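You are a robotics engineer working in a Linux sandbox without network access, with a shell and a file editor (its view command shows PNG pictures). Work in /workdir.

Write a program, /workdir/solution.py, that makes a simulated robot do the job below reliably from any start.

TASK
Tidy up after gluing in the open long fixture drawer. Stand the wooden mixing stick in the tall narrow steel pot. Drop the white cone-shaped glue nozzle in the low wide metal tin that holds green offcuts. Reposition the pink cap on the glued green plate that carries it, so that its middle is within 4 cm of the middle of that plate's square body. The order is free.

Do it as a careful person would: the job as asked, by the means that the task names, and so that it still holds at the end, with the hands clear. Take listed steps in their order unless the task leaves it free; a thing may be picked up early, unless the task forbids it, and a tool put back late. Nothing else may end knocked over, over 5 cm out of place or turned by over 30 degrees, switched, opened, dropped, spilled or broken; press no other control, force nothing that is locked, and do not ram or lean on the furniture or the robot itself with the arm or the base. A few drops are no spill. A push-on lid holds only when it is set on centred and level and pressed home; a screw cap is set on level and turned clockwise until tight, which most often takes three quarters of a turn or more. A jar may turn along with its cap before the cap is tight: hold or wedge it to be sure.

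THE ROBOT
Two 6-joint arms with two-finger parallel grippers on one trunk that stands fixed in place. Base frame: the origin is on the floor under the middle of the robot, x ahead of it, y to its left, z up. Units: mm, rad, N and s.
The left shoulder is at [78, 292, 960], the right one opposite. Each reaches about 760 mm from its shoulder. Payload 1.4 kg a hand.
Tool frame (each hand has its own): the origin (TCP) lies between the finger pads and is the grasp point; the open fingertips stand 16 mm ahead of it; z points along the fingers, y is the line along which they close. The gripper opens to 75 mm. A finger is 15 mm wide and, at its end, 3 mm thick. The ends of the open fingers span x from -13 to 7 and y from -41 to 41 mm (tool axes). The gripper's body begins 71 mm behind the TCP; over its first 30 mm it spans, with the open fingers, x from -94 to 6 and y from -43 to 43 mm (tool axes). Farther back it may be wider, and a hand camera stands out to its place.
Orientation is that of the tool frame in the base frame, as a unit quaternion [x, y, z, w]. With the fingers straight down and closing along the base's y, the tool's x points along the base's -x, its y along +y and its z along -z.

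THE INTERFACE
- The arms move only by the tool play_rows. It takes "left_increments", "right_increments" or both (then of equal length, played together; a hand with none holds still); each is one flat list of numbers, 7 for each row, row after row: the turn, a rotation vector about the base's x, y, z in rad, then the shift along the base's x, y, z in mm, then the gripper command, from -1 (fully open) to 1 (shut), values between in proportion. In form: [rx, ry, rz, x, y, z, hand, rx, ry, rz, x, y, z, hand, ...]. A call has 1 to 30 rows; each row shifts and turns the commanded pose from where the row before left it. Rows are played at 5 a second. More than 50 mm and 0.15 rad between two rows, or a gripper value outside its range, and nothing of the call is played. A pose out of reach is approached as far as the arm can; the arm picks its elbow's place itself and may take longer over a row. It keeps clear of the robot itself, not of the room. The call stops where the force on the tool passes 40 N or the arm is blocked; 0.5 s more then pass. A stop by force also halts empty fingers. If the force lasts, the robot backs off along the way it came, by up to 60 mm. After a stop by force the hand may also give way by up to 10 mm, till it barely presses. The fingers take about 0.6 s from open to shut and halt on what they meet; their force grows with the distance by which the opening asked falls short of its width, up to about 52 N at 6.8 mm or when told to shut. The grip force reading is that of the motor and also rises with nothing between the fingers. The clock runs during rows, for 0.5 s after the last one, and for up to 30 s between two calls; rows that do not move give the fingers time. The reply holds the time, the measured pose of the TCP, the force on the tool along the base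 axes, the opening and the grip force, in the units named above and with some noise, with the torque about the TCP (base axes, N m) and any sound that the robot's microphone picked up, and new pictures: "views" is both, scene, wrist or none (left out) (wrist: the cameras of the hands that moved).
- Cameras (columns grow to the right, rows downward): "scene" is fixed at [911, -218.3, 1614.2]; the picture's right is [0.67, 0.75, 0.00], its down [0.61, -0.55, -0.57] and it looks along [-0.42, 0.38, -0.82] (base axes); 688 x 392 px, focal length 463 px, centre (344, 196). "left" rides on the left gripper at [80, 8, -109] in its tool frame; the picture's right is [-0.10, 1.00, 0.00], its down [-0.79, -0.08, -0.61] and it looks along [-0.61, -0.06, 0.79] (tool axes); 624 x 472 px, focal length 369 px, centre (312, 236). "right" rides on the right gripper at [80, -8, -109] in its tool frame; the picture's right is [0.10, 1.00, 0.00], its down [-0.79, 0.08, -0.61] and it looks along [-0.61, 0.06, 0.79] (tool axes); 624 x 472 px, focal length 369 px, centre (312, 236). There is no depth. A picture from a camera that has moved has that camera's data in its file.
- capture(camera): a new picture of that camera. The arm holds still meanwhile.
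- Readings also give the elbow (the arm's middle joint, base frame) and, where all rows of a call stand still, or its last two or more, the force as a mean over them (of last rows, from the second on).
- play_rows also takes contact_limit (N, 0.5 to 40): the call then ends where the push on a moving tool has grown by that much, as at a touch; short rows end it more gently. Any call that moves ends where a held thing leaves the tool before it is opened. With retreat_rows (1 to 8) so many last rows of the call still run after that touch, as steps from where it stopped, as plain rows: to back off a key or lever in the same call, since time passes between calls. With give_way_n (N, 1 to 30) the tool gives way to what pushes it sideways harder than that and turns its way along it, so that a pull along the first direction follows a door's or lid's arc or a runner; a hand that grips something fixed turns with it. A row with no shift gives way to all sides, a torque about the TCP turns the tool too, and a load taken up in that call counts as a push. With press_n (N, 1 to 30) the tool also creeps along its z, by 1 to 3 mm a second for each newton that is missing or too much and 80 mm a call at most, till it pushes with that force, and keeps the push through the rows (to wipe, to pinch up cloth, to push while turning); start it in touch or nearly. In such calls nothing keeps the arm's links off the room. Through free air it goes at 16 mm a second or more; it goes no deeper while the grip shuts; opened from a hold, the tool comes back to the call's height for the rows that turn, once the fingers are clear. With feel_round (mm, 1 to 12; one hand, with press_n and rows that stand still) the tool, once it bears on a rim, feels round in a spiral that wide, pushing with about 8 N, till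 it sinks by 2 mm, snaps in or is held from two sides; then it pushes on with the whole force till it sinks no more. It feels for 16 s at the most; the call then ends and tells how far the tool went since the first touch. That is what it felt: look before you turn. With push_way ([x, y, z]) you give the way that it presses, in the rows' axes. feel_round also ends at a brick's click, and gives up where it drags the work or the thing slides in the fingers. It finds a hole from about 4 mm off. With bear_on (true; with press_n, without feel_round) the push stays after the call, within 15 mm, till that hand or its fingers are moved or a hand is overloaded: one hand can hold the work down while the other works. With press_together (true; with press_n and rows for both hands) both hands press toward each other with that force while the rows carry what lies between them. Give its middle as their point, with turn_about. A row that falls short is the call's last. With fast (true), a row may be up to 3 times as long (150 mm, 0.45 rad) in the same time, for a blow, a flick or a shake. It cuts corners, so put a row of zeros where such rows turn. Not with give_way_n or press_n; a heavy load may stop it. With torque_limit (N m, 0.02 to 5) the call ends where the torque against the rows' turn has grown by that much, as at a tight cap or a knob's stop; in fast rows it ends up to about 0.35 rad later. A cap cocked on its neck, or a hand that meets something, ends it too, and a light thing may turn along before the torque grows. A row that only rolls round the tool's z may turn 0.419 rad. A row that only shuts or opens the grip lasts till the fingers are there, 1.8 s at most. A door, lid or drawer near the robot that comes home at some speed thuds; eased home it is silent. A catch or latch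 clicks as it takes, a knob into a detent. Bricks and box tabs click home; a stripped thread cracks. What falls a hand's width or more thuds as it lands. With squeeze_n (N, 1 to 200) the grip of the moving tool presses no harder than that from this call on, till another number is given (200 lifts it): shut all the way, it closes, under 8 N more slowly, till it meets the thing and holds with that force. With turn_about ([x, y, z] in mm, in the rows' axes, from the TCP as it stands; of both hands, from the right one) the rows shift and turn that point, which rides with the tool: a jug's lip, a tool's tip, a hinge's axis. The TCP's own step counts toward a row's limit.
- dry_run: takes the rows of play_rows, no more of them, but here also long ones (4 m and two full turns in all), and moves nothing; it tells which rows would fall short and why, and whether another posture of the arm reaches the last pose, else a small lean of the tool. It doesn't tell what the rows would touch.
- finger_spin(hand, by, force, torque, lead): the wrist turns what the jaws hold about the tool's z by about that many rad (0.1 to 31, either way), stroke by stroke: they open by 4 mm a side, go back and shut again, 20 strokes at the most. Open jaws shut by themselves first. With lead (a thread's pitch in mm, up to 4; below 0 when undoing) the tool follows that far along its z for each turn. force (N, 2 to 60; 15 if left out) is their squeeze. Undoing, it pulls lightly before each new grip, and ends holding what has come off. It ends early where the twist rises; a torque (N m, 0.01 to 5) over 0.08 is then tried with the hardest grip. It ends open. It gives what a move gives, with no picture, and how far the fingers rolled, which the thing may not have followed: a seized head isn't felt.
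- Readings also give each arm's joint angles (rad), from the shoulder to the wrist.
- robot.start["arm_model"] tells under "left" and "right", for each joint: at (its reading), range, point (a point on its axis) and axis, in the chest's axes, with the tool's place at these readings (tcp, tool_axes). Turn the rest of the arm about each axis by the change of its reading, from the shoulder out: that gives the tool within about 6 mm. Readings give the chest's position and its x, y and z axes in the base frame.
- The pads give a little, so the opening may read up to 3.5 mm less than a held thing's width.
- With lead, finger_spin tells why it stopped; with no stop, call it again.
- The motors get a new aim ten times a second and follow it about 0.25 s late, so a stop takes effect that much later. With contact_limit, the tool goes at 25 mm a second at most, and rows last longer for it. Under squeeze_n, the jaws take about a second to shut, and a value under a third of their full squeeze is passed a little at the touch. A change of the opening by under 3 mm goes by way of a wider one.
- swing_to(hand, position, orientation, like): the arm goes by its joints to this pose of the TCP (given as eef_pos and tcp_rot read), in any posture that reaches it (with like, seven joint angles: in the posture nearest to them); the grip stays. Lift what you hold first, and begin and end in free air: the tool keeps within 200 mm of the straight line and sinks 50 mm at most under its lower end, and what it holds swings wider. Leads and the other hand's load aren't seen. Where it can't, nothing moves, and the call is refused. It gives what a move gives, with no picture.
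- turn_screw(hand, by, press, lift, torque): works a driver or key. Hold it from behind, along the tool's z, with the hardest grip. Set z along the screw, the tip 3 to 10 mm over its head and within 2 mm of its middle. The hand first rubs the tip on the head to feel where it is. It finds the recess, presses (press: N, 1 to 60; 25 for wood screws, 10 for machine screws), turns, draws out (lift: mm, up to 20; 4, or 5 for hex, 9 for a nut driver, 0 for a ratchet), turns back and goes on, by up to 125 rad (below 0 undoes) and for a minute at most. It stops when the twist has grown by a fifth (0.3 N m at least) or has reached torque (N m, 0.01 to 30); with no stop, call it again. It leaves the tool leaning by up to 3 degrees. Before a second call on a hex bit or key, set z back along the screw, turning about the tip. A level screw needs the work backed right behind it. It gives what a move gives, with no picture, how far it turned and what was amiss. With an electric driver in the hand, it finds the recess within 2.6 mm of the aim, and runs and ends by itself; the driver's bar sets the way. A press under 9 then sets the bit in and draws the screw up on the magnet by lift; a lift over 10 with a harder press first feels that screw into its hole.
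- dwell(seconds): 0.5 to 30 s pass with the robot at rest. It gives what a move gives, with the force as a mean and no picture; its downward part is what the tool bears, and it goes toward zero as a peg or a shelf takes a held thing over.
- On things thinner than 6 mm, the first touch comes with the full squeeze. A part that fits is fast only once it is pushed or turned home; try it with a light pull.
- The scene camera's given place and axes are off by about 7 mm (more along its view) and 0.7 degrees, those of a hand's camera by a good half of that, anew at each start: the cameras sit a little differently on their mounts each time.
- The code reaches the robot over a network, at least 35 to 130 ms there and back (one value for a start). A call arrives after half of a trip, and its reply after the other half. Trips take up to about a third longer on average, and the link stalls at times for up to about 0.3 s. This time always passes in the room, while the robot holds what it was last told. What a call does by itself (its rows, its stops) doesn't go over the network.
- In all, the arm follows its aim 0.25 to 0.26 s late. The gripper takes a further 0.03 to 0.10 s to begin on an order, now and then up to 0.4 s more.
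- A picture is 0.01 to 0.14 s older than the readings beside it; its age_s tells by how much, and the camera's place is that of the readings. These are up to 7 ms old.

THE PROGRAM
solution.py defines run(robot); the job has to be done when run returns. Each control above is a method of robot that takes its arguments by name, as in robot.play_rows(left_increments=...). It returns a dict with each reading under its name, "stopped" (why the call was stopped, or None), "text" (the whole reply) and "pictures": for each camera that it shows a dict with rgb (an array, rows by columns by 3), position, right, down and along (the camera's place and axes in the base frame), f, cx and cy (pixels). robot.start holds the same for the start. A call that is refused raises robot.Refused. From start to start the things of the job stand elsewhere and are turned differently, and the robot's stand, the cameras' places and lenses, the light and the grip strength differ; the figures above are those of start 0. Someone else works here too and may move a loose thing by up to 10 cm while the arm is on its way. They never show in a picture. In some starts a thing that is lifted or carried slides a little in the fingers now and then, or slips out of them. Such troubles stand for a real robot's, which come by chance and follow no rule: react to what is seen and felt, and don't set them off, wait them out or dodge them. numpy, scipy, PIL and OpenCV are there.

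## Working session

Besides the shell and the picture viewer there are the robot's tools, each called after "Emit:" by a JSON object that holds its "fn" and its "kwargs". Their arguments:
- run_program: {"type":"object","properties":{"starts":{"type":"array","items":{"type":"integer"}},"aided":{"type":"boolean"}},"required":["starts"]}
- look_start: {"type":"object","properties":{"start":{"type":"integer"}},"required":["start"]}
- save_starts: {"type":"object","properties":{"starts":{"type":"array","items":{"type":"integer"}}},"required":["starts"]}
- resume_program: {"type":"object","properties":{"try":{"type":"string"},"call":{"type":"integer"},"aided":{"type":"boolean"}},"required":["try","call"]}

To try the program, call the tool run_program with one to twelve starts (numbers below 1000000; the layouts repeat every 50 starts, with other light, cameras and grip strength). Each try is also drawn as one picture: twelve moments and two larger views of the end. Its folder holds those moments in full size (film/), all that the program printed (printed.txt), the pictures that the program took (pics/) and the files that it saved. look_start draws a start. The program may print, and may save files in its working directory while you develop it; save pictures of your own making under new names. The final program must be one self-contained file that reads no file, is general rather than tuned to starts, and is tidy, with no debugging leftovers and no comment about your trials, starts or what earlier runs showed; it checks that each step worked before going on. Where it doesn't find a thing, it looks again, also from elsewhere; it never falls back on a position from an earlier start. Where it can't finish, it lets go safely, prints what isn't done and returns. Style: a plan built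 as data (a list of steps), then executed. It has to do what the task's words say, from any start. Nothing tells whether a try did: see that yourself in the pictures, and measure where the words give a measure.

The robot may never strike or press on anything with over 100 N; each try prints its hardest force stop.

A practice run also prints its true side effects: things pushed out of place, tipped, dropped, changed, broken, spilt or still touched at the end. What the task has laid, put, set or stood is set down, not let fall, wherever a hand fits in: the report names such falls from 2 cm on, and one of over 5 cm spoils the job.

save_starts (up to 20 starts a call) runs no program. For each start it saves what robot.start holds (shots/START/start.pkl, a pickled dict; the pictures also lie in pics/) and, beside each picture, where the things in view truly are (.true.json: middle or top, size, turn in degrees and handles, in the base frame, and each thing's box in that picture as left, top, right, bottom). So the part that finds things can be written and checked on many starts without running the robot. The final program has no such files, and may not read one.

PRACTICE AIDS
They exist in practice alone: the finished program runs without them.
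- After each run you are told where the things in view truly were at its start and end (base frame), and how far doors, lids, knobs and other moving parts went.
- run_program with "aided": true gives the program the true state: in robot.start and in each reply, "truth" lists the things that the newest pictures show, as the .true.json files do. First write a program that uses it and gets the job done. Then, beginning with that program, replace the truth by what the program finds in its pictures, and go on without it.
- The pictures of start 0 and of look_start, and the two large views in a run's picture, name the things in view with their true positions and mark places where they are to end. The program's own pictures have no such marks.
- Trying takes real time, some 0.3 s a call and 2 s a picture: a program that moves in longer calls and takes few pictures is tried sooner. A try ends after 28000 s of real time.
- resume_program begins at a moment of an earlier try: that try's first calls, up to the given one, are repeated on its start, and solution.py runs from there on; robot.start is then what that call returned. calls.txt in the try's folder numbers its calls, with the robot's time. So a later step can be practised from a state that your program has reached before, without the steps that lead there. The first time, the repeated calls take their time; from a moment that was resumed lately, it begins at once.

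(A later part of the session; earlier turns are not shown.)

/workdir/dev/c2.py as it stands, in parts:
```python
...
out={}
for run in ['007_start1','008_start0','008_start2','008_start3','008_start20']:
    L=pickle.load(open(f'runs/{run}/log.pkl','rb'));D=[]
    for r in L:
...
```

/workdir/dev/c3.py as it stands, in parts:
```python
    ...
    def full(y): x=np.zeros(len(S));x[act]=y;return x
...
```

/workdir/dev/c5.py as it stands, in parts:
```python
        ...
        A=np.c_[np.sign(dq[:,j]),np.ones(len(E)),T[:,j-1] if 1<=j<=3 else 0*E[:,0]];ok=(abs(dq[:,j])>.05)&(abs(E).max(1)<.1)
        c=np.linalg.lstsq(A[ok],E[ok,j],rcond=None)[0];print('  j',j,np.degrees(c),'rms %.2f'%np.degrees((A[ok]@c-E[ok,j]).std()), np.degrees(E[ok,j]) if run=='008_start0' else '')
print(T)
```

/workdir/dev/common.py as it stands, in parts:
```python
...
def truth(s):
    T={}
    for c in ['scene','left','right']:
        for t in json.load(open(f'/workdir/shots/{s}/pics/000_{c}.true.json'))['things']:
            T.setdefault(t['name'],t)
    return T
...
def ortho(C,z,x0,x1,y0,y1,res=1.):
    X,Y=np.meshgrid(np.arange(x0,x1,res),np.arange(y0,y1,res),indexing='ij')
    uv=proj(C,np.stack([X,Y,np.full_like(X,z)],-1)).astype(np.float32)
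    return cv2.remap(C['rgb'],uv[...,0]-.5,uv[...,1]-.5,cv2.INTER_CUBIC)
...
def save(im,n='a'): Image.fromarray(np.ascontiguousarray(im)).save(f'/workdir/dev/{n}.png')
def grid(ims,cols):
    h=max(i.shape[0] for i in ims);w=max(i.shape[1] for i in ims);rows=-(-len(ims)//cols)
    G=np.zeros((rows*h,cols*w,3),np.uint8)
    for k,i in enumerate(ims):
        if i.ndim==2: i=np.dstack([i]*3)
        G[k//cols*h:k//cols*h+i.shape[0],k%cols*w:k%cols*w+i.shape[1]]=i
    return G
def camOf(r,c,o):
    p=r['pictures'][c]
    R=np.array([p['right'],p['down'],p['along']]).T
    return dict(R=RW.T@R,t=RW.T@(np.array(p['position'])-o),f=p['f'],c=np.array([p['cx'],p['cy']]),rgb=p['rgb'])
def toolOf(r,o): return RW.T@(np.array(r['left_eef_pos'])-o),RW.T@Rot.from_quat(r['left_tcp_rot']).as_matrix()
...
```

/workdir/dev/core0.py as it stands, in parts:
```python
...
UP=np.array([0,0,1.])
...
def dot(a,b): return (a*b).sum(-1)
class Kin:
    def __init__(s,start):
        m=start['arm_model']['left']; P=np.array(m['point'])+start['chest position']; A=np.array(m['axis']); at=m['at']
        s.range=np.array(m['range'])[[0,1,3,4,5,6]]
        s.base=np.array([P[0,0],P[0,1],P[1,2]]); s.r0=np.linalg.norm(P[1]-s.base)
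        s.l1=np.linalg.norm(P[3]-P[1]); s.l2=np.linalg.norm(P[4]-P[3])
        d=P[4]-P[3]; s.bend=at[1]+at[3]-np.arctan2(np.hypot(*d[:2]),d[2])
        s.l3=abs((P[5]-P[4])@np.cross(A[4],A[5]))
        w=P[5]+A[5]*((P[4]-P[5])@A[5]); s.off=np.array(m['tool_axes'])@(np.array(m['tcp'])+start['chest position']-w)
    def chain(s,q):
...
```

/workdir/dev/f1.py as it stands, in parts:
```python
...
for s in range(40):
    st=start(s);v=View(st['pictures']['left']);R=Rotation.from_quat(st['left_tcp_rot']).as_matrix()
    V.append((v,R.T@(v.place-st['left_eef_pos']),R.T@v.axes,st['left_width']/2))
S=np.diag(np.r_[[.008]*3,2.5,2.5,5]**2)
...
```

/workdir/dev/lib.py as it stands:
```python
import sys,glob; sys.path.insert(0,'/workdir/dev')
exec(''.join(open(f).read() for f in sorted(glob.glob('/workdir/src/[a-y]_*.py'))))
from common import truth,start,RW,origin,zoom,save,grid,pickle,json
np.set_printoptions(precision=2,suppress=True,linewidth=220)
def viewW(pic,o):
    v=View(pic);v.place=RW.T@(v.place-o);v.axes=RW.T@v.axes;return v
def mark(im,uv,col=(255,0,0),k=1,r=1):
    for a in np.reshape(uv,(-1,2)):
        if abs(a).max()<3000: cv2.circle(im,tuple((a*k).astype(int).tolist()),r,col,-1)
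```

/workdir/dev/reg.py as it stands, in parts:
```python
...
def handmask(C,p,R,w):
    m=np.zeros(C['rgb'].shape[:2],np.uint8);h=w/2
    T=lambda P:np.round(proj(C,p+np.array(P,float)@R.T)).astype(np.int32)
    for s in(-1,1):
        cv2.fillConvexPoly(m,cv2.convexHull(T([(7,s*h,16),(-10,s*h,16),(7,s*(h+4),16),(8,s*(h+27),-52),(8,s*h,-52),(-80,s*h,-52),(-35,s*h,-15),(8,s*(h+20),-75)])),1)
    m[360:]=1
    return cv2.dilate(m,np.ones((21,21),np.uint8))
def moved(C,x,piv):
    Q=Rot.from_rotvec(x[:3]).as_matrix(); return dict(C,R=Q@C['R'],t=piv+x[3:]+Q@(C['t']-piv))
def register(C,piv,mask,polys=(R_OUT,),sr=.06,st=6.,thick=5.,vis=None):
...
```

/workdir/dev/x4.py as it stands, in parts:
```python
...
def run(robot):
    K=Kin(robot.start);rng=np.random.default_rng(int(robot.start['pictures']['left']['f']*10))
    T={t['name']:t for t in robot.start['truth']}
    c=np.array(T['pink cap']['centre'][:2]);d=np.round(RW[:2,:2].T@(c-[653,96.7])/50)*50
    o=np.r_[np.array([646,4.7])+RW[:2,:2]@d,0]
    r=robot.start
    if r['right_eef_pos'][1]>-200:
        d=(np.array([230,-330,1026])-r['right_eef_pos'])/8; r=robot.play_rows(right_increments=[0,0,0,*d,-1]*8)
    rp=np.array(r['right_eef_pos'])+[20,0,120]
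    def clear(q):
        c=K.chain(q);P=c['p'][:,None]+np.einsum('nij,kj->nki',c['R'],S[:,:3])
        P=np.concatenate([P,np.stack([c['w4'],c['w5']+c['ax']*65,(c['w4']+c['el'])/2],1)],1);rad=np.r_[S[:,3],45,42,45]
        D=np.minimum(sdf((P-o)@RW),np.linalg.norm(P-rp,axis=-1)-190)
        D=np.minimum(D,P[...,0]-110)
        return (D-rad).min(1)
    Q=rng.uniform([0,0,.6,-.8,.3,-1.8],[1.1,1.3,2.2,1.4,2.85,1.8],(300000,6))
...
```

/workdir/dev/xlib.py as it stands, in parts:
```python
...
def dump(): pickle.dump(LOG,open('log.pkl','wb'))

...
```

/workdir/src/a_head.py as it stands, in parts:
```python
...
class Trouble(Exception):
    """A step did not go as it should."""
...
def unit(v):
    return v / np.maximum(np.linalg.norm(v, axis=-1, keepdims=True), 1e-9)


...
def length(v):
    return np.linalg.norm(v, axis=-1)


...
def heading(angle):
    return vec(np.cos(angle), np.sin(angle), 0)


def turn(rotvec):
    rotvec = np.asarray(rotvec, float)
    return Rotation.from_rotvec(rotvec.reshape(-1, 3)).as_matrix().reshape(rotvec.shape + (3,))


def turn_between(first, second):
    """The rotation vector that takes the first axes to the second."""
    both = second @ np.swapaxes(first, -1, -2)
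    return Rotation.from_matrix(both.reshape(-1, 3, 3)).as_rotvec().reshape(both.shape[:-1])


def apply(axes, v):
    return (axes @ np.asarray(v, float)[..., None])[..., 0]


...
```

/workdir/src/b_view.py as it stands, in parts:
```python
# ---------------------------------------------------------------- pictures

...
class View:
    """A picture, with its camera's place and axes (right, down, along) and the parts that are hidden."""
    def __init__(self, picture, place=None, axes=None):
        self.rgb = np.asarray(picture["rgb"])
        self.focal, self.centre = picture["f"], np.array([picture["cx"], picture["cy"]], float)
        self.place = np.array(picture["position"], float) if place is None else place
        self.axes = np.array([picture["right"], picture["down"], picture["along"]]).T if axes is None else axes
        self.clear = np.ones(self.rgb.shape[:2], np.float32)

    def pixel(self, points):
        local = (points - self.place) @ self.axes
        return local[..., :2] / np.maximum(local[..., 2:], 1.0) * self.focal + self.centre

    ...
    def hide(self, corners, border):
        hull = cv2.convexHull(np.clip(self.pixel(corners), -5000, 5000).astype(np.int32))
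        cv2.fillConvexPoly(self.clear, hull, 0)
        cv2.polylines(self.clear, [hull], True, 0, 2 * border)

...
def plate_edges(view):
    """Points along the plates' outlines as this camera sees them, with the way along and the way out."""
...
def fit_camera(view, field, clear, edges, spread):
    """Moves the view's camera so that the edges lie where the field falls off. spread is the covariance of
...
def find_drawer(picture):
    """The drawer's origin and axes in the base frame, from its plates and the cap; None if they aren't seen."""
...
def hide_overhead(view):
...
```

View /workdir/dev/a.png

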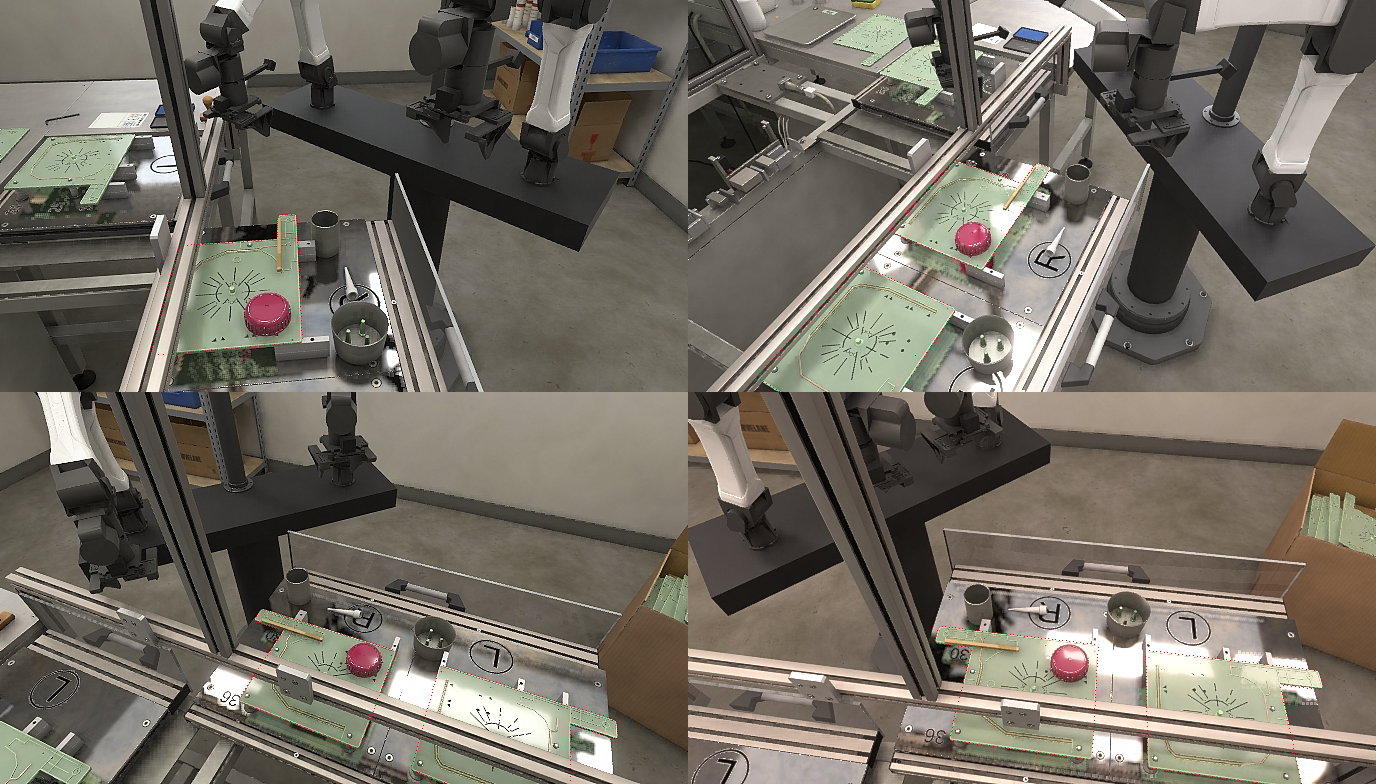

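```bash
cd /workdir; python - <<'E'
import sys; sys.path.insert(0,'dev')
from reg import *
for t in truth(0).values(): print(t)
L=pickle.load(open('runs/008_start2/log.pkl','rb'));print(L[3].keys());print(L[3]['text']);print(L[3]['left_eef_pos'],L[3]['left_tcp_rot'],L[3]['pictures']['left']['position'])
ims=[]
for run,i in [('008_start2',9),('008_start0',4),('007_start1',4),('008_start3',13),('008_start3',1),('008_start20',11)]:
    r=pickle.load(open(f'runs/{run}/log.pkl','rb'))[i];C=camOf(r,'left',r['o']);p,R=toolOf(r,r['o']);o=register(C,p,handmask(C,p,R,75),sr=.08,st=10)
    im=ortho(moved(C,o[0],p),768,-240,-160,-100,40,.2)
    for y in range(-100,40,10): cv2.line(im,((y+100)*5,0),((y+100)*5,10),(255,255,0));cv2.putText(im,str(y),((y+100)*5-8,22),0,.35,(255,255,0))
    for x in range(-240,-160,10): cv2.line(im,(0,(x+240)*5),(10,(x+240)*5),(255,255,0));cv2.putText(im,str(x),(12,(x+240)*5+4),0,.35,(255,255,0))
    ims.append(im);print(moved(C,o[0],p)['t'])
save(grid(ims,2))
E
```

```text
{'name': 'mixing stick', 'centre': [517.0, -15.0, 808.0], 'size': [8.0, 8.0, 150.0], 'yaw': -45.0, 'tilt': 90, 'foot_top_z': [804.0, 812.0], 'box': [253, 248, 329, 255]}
{'name': 'stick pot', 'centre': [418.0, 25.0, 797.0], 'size': [56.0, 56.0, 75.0], 'yaw': 156.0, 'tilt': 0, 'foot_top_z': [760.0, 835.0], 'box': [261, 191, 292, 232]}
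{'name': 'glue nozzle', 'centre': [480.0, 125.0, 767.0], 'size': [21.0, 21.0, 85.0], 'yaw': -45.0, 'tilt': 97, 'foot_top_z': [749.0, 785.0], 'box': [313, 205, 352, 215]}
{'name': 'scrap tin', 'centre': [623.0, 279.0, 785.0], 'size': [90.0, 88.0, 50.0], 'yaw': -121.0, 'tilt': 0, 'foot_top_z': [760.0, 810.0], 'box': [410, 183, 453, 229]}
{'name': 'pink cap', 'centre': [653.0, 97.0, 815.0], 'size': [73.0, 72.0, 26.0], 'yaw': -45.0, 'tilt': 0, 'foot_top_z': [802.0, 828.0], 'box': [360, 244, 399, 282]}
{'name': 'glued right-hand green plate', 'centre': [619.0, -23.0, 805.0], 'size': [223.0, 323.0, 15.0], 'yaw': -45.0, 'tilt': 0, 'foot_top_z': [798.0, 813.0], 'box': [244, 236, 409, 356]}
{'name': 'sprue offcut', 'centre': [614.0, 264.0, 779.0], 'size': [14.0, 14.0, 30.0], 'yaw': -121.0, 'tilt': 0, 'foot_top_z': [764.0, 794.0], 'box': [418, 205, 424, 215]}
dict_keys(['stopped', 'text', 't', 'left_eef_pos', 'left_tcp_rot', 'left_ft_force', 'left_wrist_torque', 'left_width', 'left_finger_force', 'left_joint angles', 'left_elbow', 'right_eef_pos', 'right_tcp_rot', 'right_ft_force', 'right_wrist_torque', 'right_width', 'right_finger_force', 'right_joint angles', 'right_elbow', "left joints allow a turn about the tool's z of", 'chest position', 'chest axes', 'truth', 'pictures', 'tag', 'o', 'goal'])
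t: 14.1
left_eef_pos: [465.7, 114.7, 967.8]
left_tcp_rot: [-0.575, 0.673, -0.442, -0.147]
left_ft_force: [0.0, 1.3, 1.5]
left_wrist_torque: [0.06, 0.02, -0.01]
left_width: 75.2
left_finger_force: 0.1
left_joint angles: [0.082, 0.323, 0.0, 1.972, 0.262, 0.744, 1.759]
left_elbow: [163.4, 289.8, 1212.0]
right_eef_pos: [496.9, -300.7, 886.9]
right_tcp_rot: [0.002, 1.0, -0.003, 0.003]
right_ft_force: [-0.2, 0.0, -1.0]
right_wrist_torque: [0.0, -0.02, 0.02]
right_width: 75.3
right_finger_force: 0.2
right_joint angles: [0.002, 0.906, 0.0, 0.888, 1.344, 1.578, 0.005]
right_elbow: [288.1, -299.2, 1122.7]
left joints allow a turn about the tool's z of: [4.014, -0.175]
chest position: [-0.2, 0.0, 960.1]
chest axes: [[1.0, 0.0, 0.0], [0.0, 1.0, 0.0], [0.0, 0.0, 1.0]]
[465.7, 114.7, 967.8] [-0.575, 0.673, -0.442, -0.147] [ 400.6  146.3 1082.4]
[-289.42   91.13  949.  ]
[-310.62   88.95 1046.01]
[-369.06   96.17  968.17]
[-351.2  -113.59  961.46]
[-392.64  151.54 1017.99]
[-311.13  154.44  962.66]
```

View /workdir/dev/a.png

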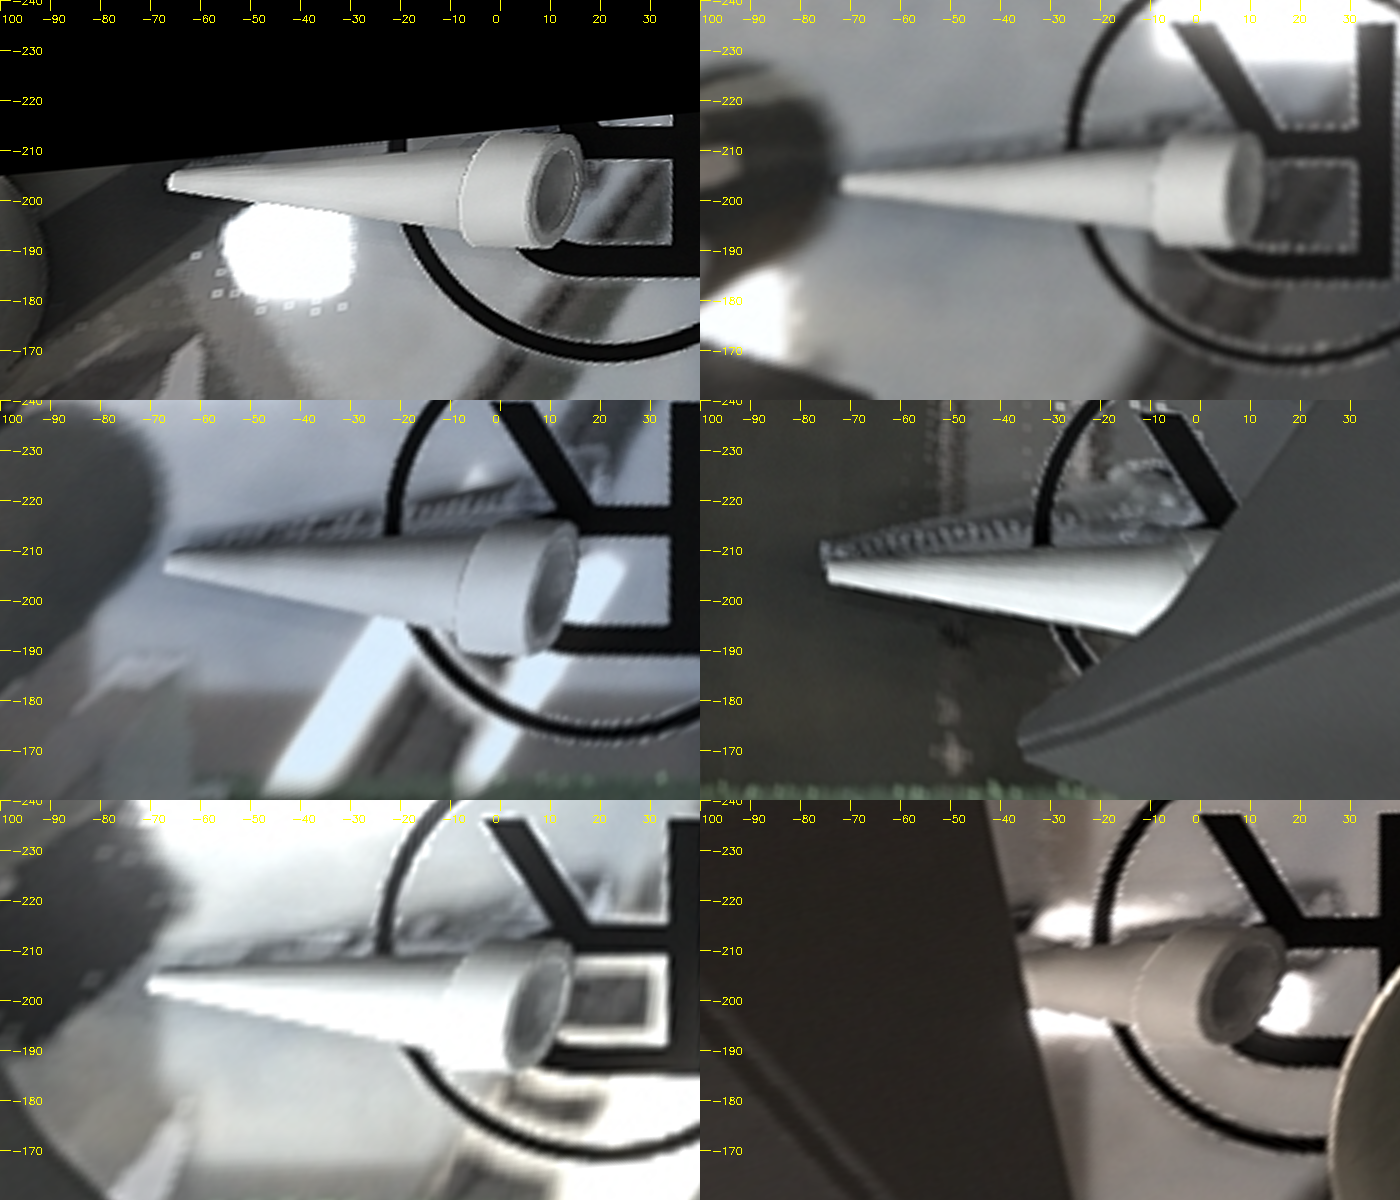

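```bash
cd /workdir; cat > src/c_arm.py <<'E'
# ---------------------------------------------------------------- the arm

OPEN = 75.0
TIP_CORNERS = np.array([(7.0, 0, 16), (-10, 0, 16)])
FINGER_BALLS = np.array([(x, side, z, r) for z, side, r, xs in [(0, 3.5, 3.5, (3, -6, -16)), (-15, 5.5, 5.5, (1, -12, -26)),
                                                              (-30, 8, 8, (-1, -20, -38)), (-50, 12, 12, (-5, -30, -55, -78))]
                         for x in xs], float)
PALM_BALLS = np.array([(x, y, -86, 17) for x in (-10, -44, -78) for y in (-28, 0, 28)]
                      + [(-44, 0, z, 32) for z in (-115, -145, -175)]
                      + [(x, 5, -121, 8) for x in (0, 20, 40, 60)] + [(87, 8, -118, 19)], float)
FINGER_OUTLINE = np.array([[(-9, -0.4, 11), (-35, 0.8, -21)], [(5, 4.3, 12), (6, 6.8, -4)], [(6, 8.7, -12), (6, 17.7, -34)]])
FRICTION = np.radians([0.12, 0.6, 0.35, 0.25, 0.33, 0.25])

# What the readings are off by: the joints, the arm's foot, the camera on its mount, and the rest at this posture.
JOINTS, FOOT, MOUNT, REST = slice(0, 6), slice(6, 9), slice(9, 15), slice(15, 21)
USUAL_ERRORS = np.r_[np.radians([1, 0.7, 0.7, 3, 2, 1.5]), 14, 14, 4, [0.007] * 3, 2.5, 2.5, 5, [0.004] * 3, [1.5] * 3]


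def both_fingers(points, opening):
    """Points of one finger, given from its inner face, on both fingers."""
    one = np.array(points, float)
    one[:, 1] += opening / 2
    other = one.copy()
    other[:, 1] *= -1
    return np.r_[one, other]


class Kinematics:
    """The chain of one arm in the base frame: a swivel, three pitch joints, a wrist yaw and a roll."""

    def __init__(self, start, side):
        model = start["arm_model"][side]
        points, axes, at = np.array(model["point"]) + start["chest position"], np.array(model["axis"]), model["at"]
        self.range = np.array(model["range"])[[0, 1, 3, 4, 5, 6]]
        self.foot = np.r_[points[0, :2], points[1, 2]]
        self.shoulder = length(points[1] - self.foot)
        forearm = points[4] - points[3]
        self.upper, self.fore = length(points[3] - points[1]), length(forearm)
        self.bend = at[1] + at[3] - np.arctan2(length(forearm[:2]), forearm[2])
        self.wrist = abs((points[5] - points[4]) @ np.cross(axes[4], axes[5]))
        centre = points[5] + axes[5] * ((points[4] - points[5]) @ axes[5])
        self.tool = np.array(model["tool_axes"]) @ (np.array(model["tcp"]) + start["chest position"] - centre)

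    def chain(self, joints):
        """The tool's place and axes, and balls (x, y, z, radius) that cover the links."""
        q = np.moveaxis(np.asarray(joints, float), -1, 0)[..., None]
        out = heading(-q[0, ..., 0])

        def way(pitch):
            return np.sin(pitch) * out + np.cos(pitch) * UP

        elbow = self.foot + self.shoulder * out + self.upper * way(q[1])
        wrist = elbow + self.fore * way(q[1] + q[2] - self.bend)
        down, ahead = way(q[1] + q[2] + q[3]), way(q[1] + q[2] + q[3] - np.pi / 2)
        centre = wrist + self.wrist * down
        z = np.sin(q[4]) * down - np.cos(q[4]) * np.cross(UP, out)
        x = -np.cos(q[5]) * ahead + np.sin(q[5]) * np.cross(z, ahead)
        axes = np.stack([x, np.cross(z, x), z], -1)
        links = np.stack([elbow, (2 * elbow + wrist) / 3, (elbow + 2 * wrist) / 3, wrist, centre, centre + 62 * ahead], -2)
        radii = np.broadcast_to(np.array([50.0, 40, 40, 45, 38, 42])[:, None], links.shape[:-1] + (1,))
        return centre + axes @ self.tool, axes, np.concatenate([links, radii], -1)

    def solve(self, place, axes):
        """The joints for a pose of the tool, and by how many mm the arm could stretch farther."""
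        centre = place - axes @ self.tool - self.foot
        bearing = np.arctan2(centre[..., 1], centre[..., 0])
        out, z = heading(bearing), axes[..., 2]
        tilt = np.arctan2(dot(z, out), -z[..., 2])
        yaw = np.pi / 2 + np.arcsin(np.clip(dot(z, np.cross(UP, out)), -1, 1))
        far = length(centre[..., :2]) - self.shoulder - self.wrist * np.sin(tilt)
        high = centre[..., 2] + self.wrist * np.cos(tilt)
        span = np.hypot(far, high)
        fold = np.arccos(np.clip((span ** 2 - self.upper ** 2 - self.fore ** 2) / (2 * self.upper * self.fore), -1, 1))
        lift = np.arctan2(far, high) - np.arctan2(self.fore * np.sin(fold), self.upper + self.fore * np.cos(fold))
        ahead = out * np.cos(tilt)[..., None] + UP * np.sin(tilt)[..., None]
        roll = np.arctan2(-dot(axes[..., 1], ahead), -dot(axes[..., 0], ahead))
        joints = vec(-bearing, lift, fold + self.bend, np.pi - tilt - lift - fold - self.bend, yaw, roll)
        return joints, self.upper + self.fore - span


class Arm:
    """One arm in the drawer's frame. It learns from its camera where it truly is, and moves against its friction."""

    def __init__(self, robot, side, origin, axes):
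        self.robot, self.side, self.origin, self.axes = robot, side, origin, axes
        self.kinematics = Kinematics(robot.start, side)
        self.errors, self.spread = np.zeros(21), np.diag(USUAL_ERRORS ** 2)
        self.grip = OPEN
        self.read(robot.start)
        self.take_up_from_here()
        place, axes = self.aim
        lens = View(robot.start["pictures"][side])
        self.lens_place, self.lens_axes = (lens.place - place) @ axes, axes.T @ lens.axes

    def read(self, reply):
        self.reading = (np.array(reply[self.side + "_eef_pos"], float),
                        Rotation.from_quat(reply[self.side + "_tcp_rot"]).as_matrix())
        self.joints = self.kinematics.solve(*self.reading)[0]
        self.opening = reply[self.side + "_width"]

    def take_up_from_here(self):
        self.aim, self.wanted = self.reading, self.joints
        self.rising, self.lead = np.zeros(6, int), np.array([-FRICTION, FRICTION])

    # Where it is.

    def pose(self, joints=None, errors=None):
        """The true place and axes of the tool at these joint readings."""
        errors = self.errors if errors is None else errors
        place, axes, _ = self.kinematics.chain((self.joints if joints is None else joints) + errors[..., JOINTS])
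        rest = errors[..., REST]
        return (place - self.origin) @ self.axes + errors[..., FOOT] + rest[..., 3:], turn(rest[..., :3]) @ self.axes.T @ axes

    def solve(self, place, axes):
        """The joint readings for a true pose, and the room (as mm) that is left to the reach and the joints' ends."""
        rest = self.errors[REST]
        joints, spare = self.kinematics.solve((place - self.errors[FOOT] - rest[3:]) @ self.axes.T + self.origin,
                                              self.axes @ turn(-rest[:3]) @ axes)
        joints = joints - self.errors[JOINTS]
        low, high = self.kinematics.range.T
        return joints, np.minimum(spare - 6, 150 * np.minimum(joints - low, high - joints).min(-1) - 3)

    def balls(self, joints, opening, load=np.zeros((0, 4))):
        """Balls that cover the load (given in the tool's frame), the fingers but for their tips, the hand and the links."""
        place, axes = self.pose(joints)
        local = np.r_[load, both_fingers(FINGER_BALLS, opening), PALM_BALLS]
        hand = place[..., None, :] + local[:, :3] @ np.swapaxes(axes, -1, -2)
        links = self.kinematics.chain(joints + self.errors[JOINTS])[2]
        middles = np.concatenate([hand, (links[..., :3] - self.origin) @ self.axes + self.errors[FOOT]], -2)
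        return middles, np.r_[local[:, 3], links.reshape(-1, 6, 4)[0, :, 3]]

    def camera(self, errors):
        place, axes = self.pose(errors=errors)
        mount = errors[..., MOUNT]
        return (place + apply(axes, self.lens_place + mount[..., 3:] @ self.lens_axes.T),
                axes @ self.lens_axes @ turn(mount[..., :3]))

    def learn(self, view, field, clear, edges, parts):
        """Corrects the named parts of the errors by where these edges lie in the picture."""
        steps = np.zeros(21)
        steps[parts] = 1e-4
        places, axes = self.camera(self.errors + np.diag(steps))
        slope = np.c_[turn_between(view.axes, axes) @ view.axes, (places - view.place) @ view.axes].T / 1e-4
        spread = slope @ self.spread @ slope.T + np.diag([1e-3] * 3 + [0.3] * 3) ** 2
        fit = fit_camera(view, field, clear, edges, spread)
        if fit:
            gain = self.spread @ slope.T @ np.linalg.inv(spread)
            self.errors = self.errors + gain @ fit[0]
            self.spread = self.spread - gain @ (spread - fit[1]) @ gain.T
            view.place, view.axes = self.camera(self.errors)
        return bool(fit)

    def see(self, picture, empty):
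        """The view of the hand's camera, after learning from the fingers' and the plates' outlines in it."""
        view = View(picture, *self.camera(self.errors))
        view.clear[int(0.74 * len(view.clear)):] = 0
        if empty and self.opening > OPEN - 3:
            place, axes = self.pose()
            points = np.linspace(FINGER_OUTLINE[:, 0], FINGER_OUTLINE[:, 1], 8, axis=1).reshape(-1, 3)
            along = both_fingers(np.repeat(unit(np.diff(FINGER_OUTLINE, axis=1)[:, 0]), 8, 0), 0)
            out = both_fingers(np.repeat([(0, -1, 0), (0, 1, 0), (0, 1, 0)], 8, 0), 0)
            edges = place + both_fingers(points, self.opening) @ axes.T, along @ axes.T, out @ axes.T
            self.learn(view, -1.5 * view.light, view.clear, edges, MOUNT)
        place, axes = self.pose()
        border = int(np.clip(5 * np.sqrt(self.spread[MOUNT, MOUNT][3, 3]), 4, 14))
        for piece in ([(6, 0, 16), (5, 4, 16), (6, 9, -12), (6, 0, -50), (-9, 0, 14), (-60, 0, -50)],
                      [(6, 9, -12), (6, 28, -55), (6, 0, -55)]):
            for finger in np.split(both_fingers(piece, self.opening), 2):
                view.hide(place + finger @ axes.T, border)
        hide_overhead(view)
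        view.fitted = self.learn(view, view.green, view.clear, plate_edges(view), slice(None))
        return view

    def forget_posture(self):
        self.errors[REST] = 0
        self.spread[REST, :] = self.spread[:, REST] = 0
        self.spread[REST, REST] = np.diag(USUAL_ERRORS[REST] ** 2)

    # How it moves.

    def play(self, aims, **options):
        """Plays one row for each of these joint aims."""
        for first in range(0, len(aims), 30):
            places, axes, _ = self.kinematics.chain(aims[first:first + 30])
            rows = np.c_[turn_between(np.r_[[self.aim[1]], axes[:-1]], axes), np.diff(np.r_[[self.aim[0]], places], axis=0),
                         np.full(len(places), 1 - 2 * self.grip / OPEN)]
            reply = self.robot.play_rows(**{self.side + "_increments": rows.ravel().tolist()}, **options)
            self.read(reply)
            self.aim = places[-1], axes[-1]
            if reply["stopped"] or "out of reach" in reply["text"]:
                self.take_up_from_here()
                raise Trouble(f"the arm was stopped ({reply['stopped'] or 'out of reach'})")

    def follow(self, corners, pace):
        """Goes straight by the joints through these readings, by at most pace mm a row."""
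        aims = []
        for corner in corners:
            places, axes, _ = self.kinematics.chain(np.linspace(self.wanted, corner, 9))
            far = max(length(np.diff(places, axis=0)).max(), 270 * length(turn_between(axes[:-1], axes[1:])).max())
            moving = abs(corner - self.wanted) > 0.001
            self.rising = np.where(moving, corner > self.wanted, self.rising)
            aims += list(np.linspace(self.wanted, corner, int(8 * far / pace) + 2)[1:] + self.lead[self.rising, range(6)])
            self.wanted = corner
        self.play(np.array(aims + aims[-1:]))

    def settle(self, within):
        """Works off what friction has left between the readings and where they are wanted."""
        for _ in range(5):
            miss = self.wanted - self.joints
            self.lead[self.rising, range(6)] += miss
            if length(self.pose(self.wanted)[0] - self.pose()[0]) < within:
                return
            if abs(miss).max() > 0.06:
                self.take_up_from_here()
                raise Trouble("something holds the arm up")
            self.rising = np.where(abs(miss) > 0.0015, miss > 0, self.rising)
            self.follow([self.wanted], 20)

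    def line(self, place, axes, pace):
        """Takes the tool straight to a pose nearby."""
        start, begun = self.pose(self.wanted)
        shares = np.linspace(0, 1, int(length(place - start) / pace) + 2)[1:, None]
        joints, room = self.solve(start + shares * (place - start), turn(shares * turn_between(begun, axes)) @ begun)
        if room.min() < -4:
            raise Trouble("a straight move leaves the arm's reach")
        self.follow(joints, 1.5 * pace)

    def hold_still(self, rows, **options):
        self.play(np.repeat([self.wanted + self.lead[self.rising, range(6)]], rows, 0), **options)


E
python - <<'E'
s=open('/workdir/src/b_view.py').read()
s=s.replace("""        self.clear = np.ones(self.rgb.shape[:2], np.float32)
""","""        self.clear = np.ones(self.rgb.shape[:2], np.float32)
        self.fitted = False
""")
open('/workdir/src/b_view.py','w').write(s)
E
cat > dev/f4.py <<'E'
from lib import *
import time
class Rb: pass
for run in ['007_start1','008_start0','008_start2','008_start3','008_start20']:
    L=pickle.load(open(f'/workdir/runs/{run}/log.pkl','rb'));rb=Rb();rb.start=L[0];o,A=find_drawer(L[0]['pictures']['scene']);arm=Arm(rb,'left',o,A);print(run);ims=[];V=[]
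    for i,r in enumerate(L):
        arm.read(r);arm.forget_posture();p0,R0=arm.pose();t=time.time();v=arm.see(r['pictures']['left'],True);p1,R1=arm.pose()
        print('%d:%s%.1f/%.1f'%(i,'' if v.fitted else '!',length(p1-p0),np.degrees(length(turn_between(R0,R1)))),end=' ')
        im=v.rgb.copy();im[v.clear==0]//=2;mark(im,v.pixel(plate_edges(v)[0]));ims.append(im[:380]);V.append(v)
    print('\n  ',np.degrees(arm.errors[:6]),arm.errors[6:9],np.degrees(arm.errors[9:12]),arm.errors[12:15],time.time()-t)
    pickle.dump([(v.rgb,v.focal,v.centre,v.place,v.axes,v.clear.astype(np.uint8)) for v in V],open(f'/workdir/dev/views_{run}.pkl','wb'))
save(grid(ims[:9],3))
E
cd dev; export OMP_NUM_THREADS=1 OPENBLAS_NUM_THREADS=1; time python f4.py
```

```text
007_start1
0:9.4/3.7 1:13.4/1.4 2:3.2/2.1 3:3.0/0.8 4:4.7/0.4 5:0.9/0.4 6:2.4/0.2 7:2.4/0.1 8:1.7/0.1 9:1.2/0.4 10:1.1/0.1 11:2.0/0.1 12:2.6/0.1 13:1.9/0.2 14:0.6/0.1 15:0.8/0.1 16:1.5/0.1 
   [-0.69  0.08  0.1  -3.47 -1.29  0.27] [-16.15  -4.05   1.74] [ 0.04  0.4  -0.11] [ 0.26 -2.49  5.08] 0.44436001777648926
008_start0
0:6.1/2.1 1:15.1/2.0 2:6.8/0.5 3:2.9/0.2 4:1.8/0.2 5:3.7/0.2 6:1.2/0.0 7:0.4/0.2 8:1.2/0.3 9:1.0/0.2 10:0.6/0.0 11:0.5/0.1 12:2.4/0.2 13:2.4/0.2 14:1.8/0.2 15:2.0/0.2 16:2.7/0.2 17:2.9/0.1 18:1.6/0.4 
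   [-1.02  0.34  0.19  2.16 -0.96  0.35] [10.86  6.65 -0.59] [-0.32  0.01  0.12] [-0.87 -1.8   0.14] 0.3676488399505615
008_start2
0:7.3/2.6 1:3.1/0.2 2:1.7/0.9 3:2.1/0.6 4:3.7/0.4 5:3.9/0.2 6:1.7/0.2 7:0.8/0.2 8:2.6/0.3 9:2.4/0.1 10:2.5/0.3 11:0.6/0.1 12:1.1/0.3 13:0.6/0.0 14:2.6/0.1 15:2.6/0.2 16:0.6/0.1 17:1.6/0.1 18:0.7/0.2 
   [ 0.03  0.08  0.64  0.76  2.07 -1.78] [ 2.92 -1.3   1.71] [-0.23  0.25  0.26] [-1.07  2.02 -3.51] 0.28292298316955566
008_start3
0:!0.0/0.0 1:16.6/4.5 2:4.9/0.7 3:1.6/0.5 4:2.0/0.2 5:2.6/0.4 6:2.2/0.3 7:0.9/0.2 8:1.4/0.1 9:1.2/0.1 10:0.4/0.2 11:1.1/0.2 12:0.8/0.2 13:0.8/0.1 14:1.9/0.2 15:3.2/0.2 16:0.8/0.1 17:2.1/0.1 18:2.1/0.1 
   [-0.47 -0.06  0.52  3.1  -0.39  1.13] [ 4.98  6.18 -1.31] [-0.31  0.27  0.19] [-2.57 -0.36  5.25] 0.33457159996032715
008_start20
0:13.7/3.8 1:14.0/1.8 2:2.2/0.8 3:1.0/0.4 4:2.2/0.3 5:1.9/0.3 6:2.2/0.2 7:1.5/0.1 8:1.5/0.3 9:0.8/0.1 10:2.7/0.2 11:2.5/0.2 12:1.4/0.3 13:1.9/0.1 14:0.8/0.1 15:0.8/0.2 16:1.8/0.3 17:1.4/0.2 18:2.8/0.2 
   [-0.81  0.52 -0.01 -3.61 -1.69 -1.71] [-11.93   6.25   4.01] [-1.03  0.    0.12] [-2.87 -6.01  8.09] 0.41411519050598145
real	0m40.915s
user	0m39.988s
sys	0m1.115s
```

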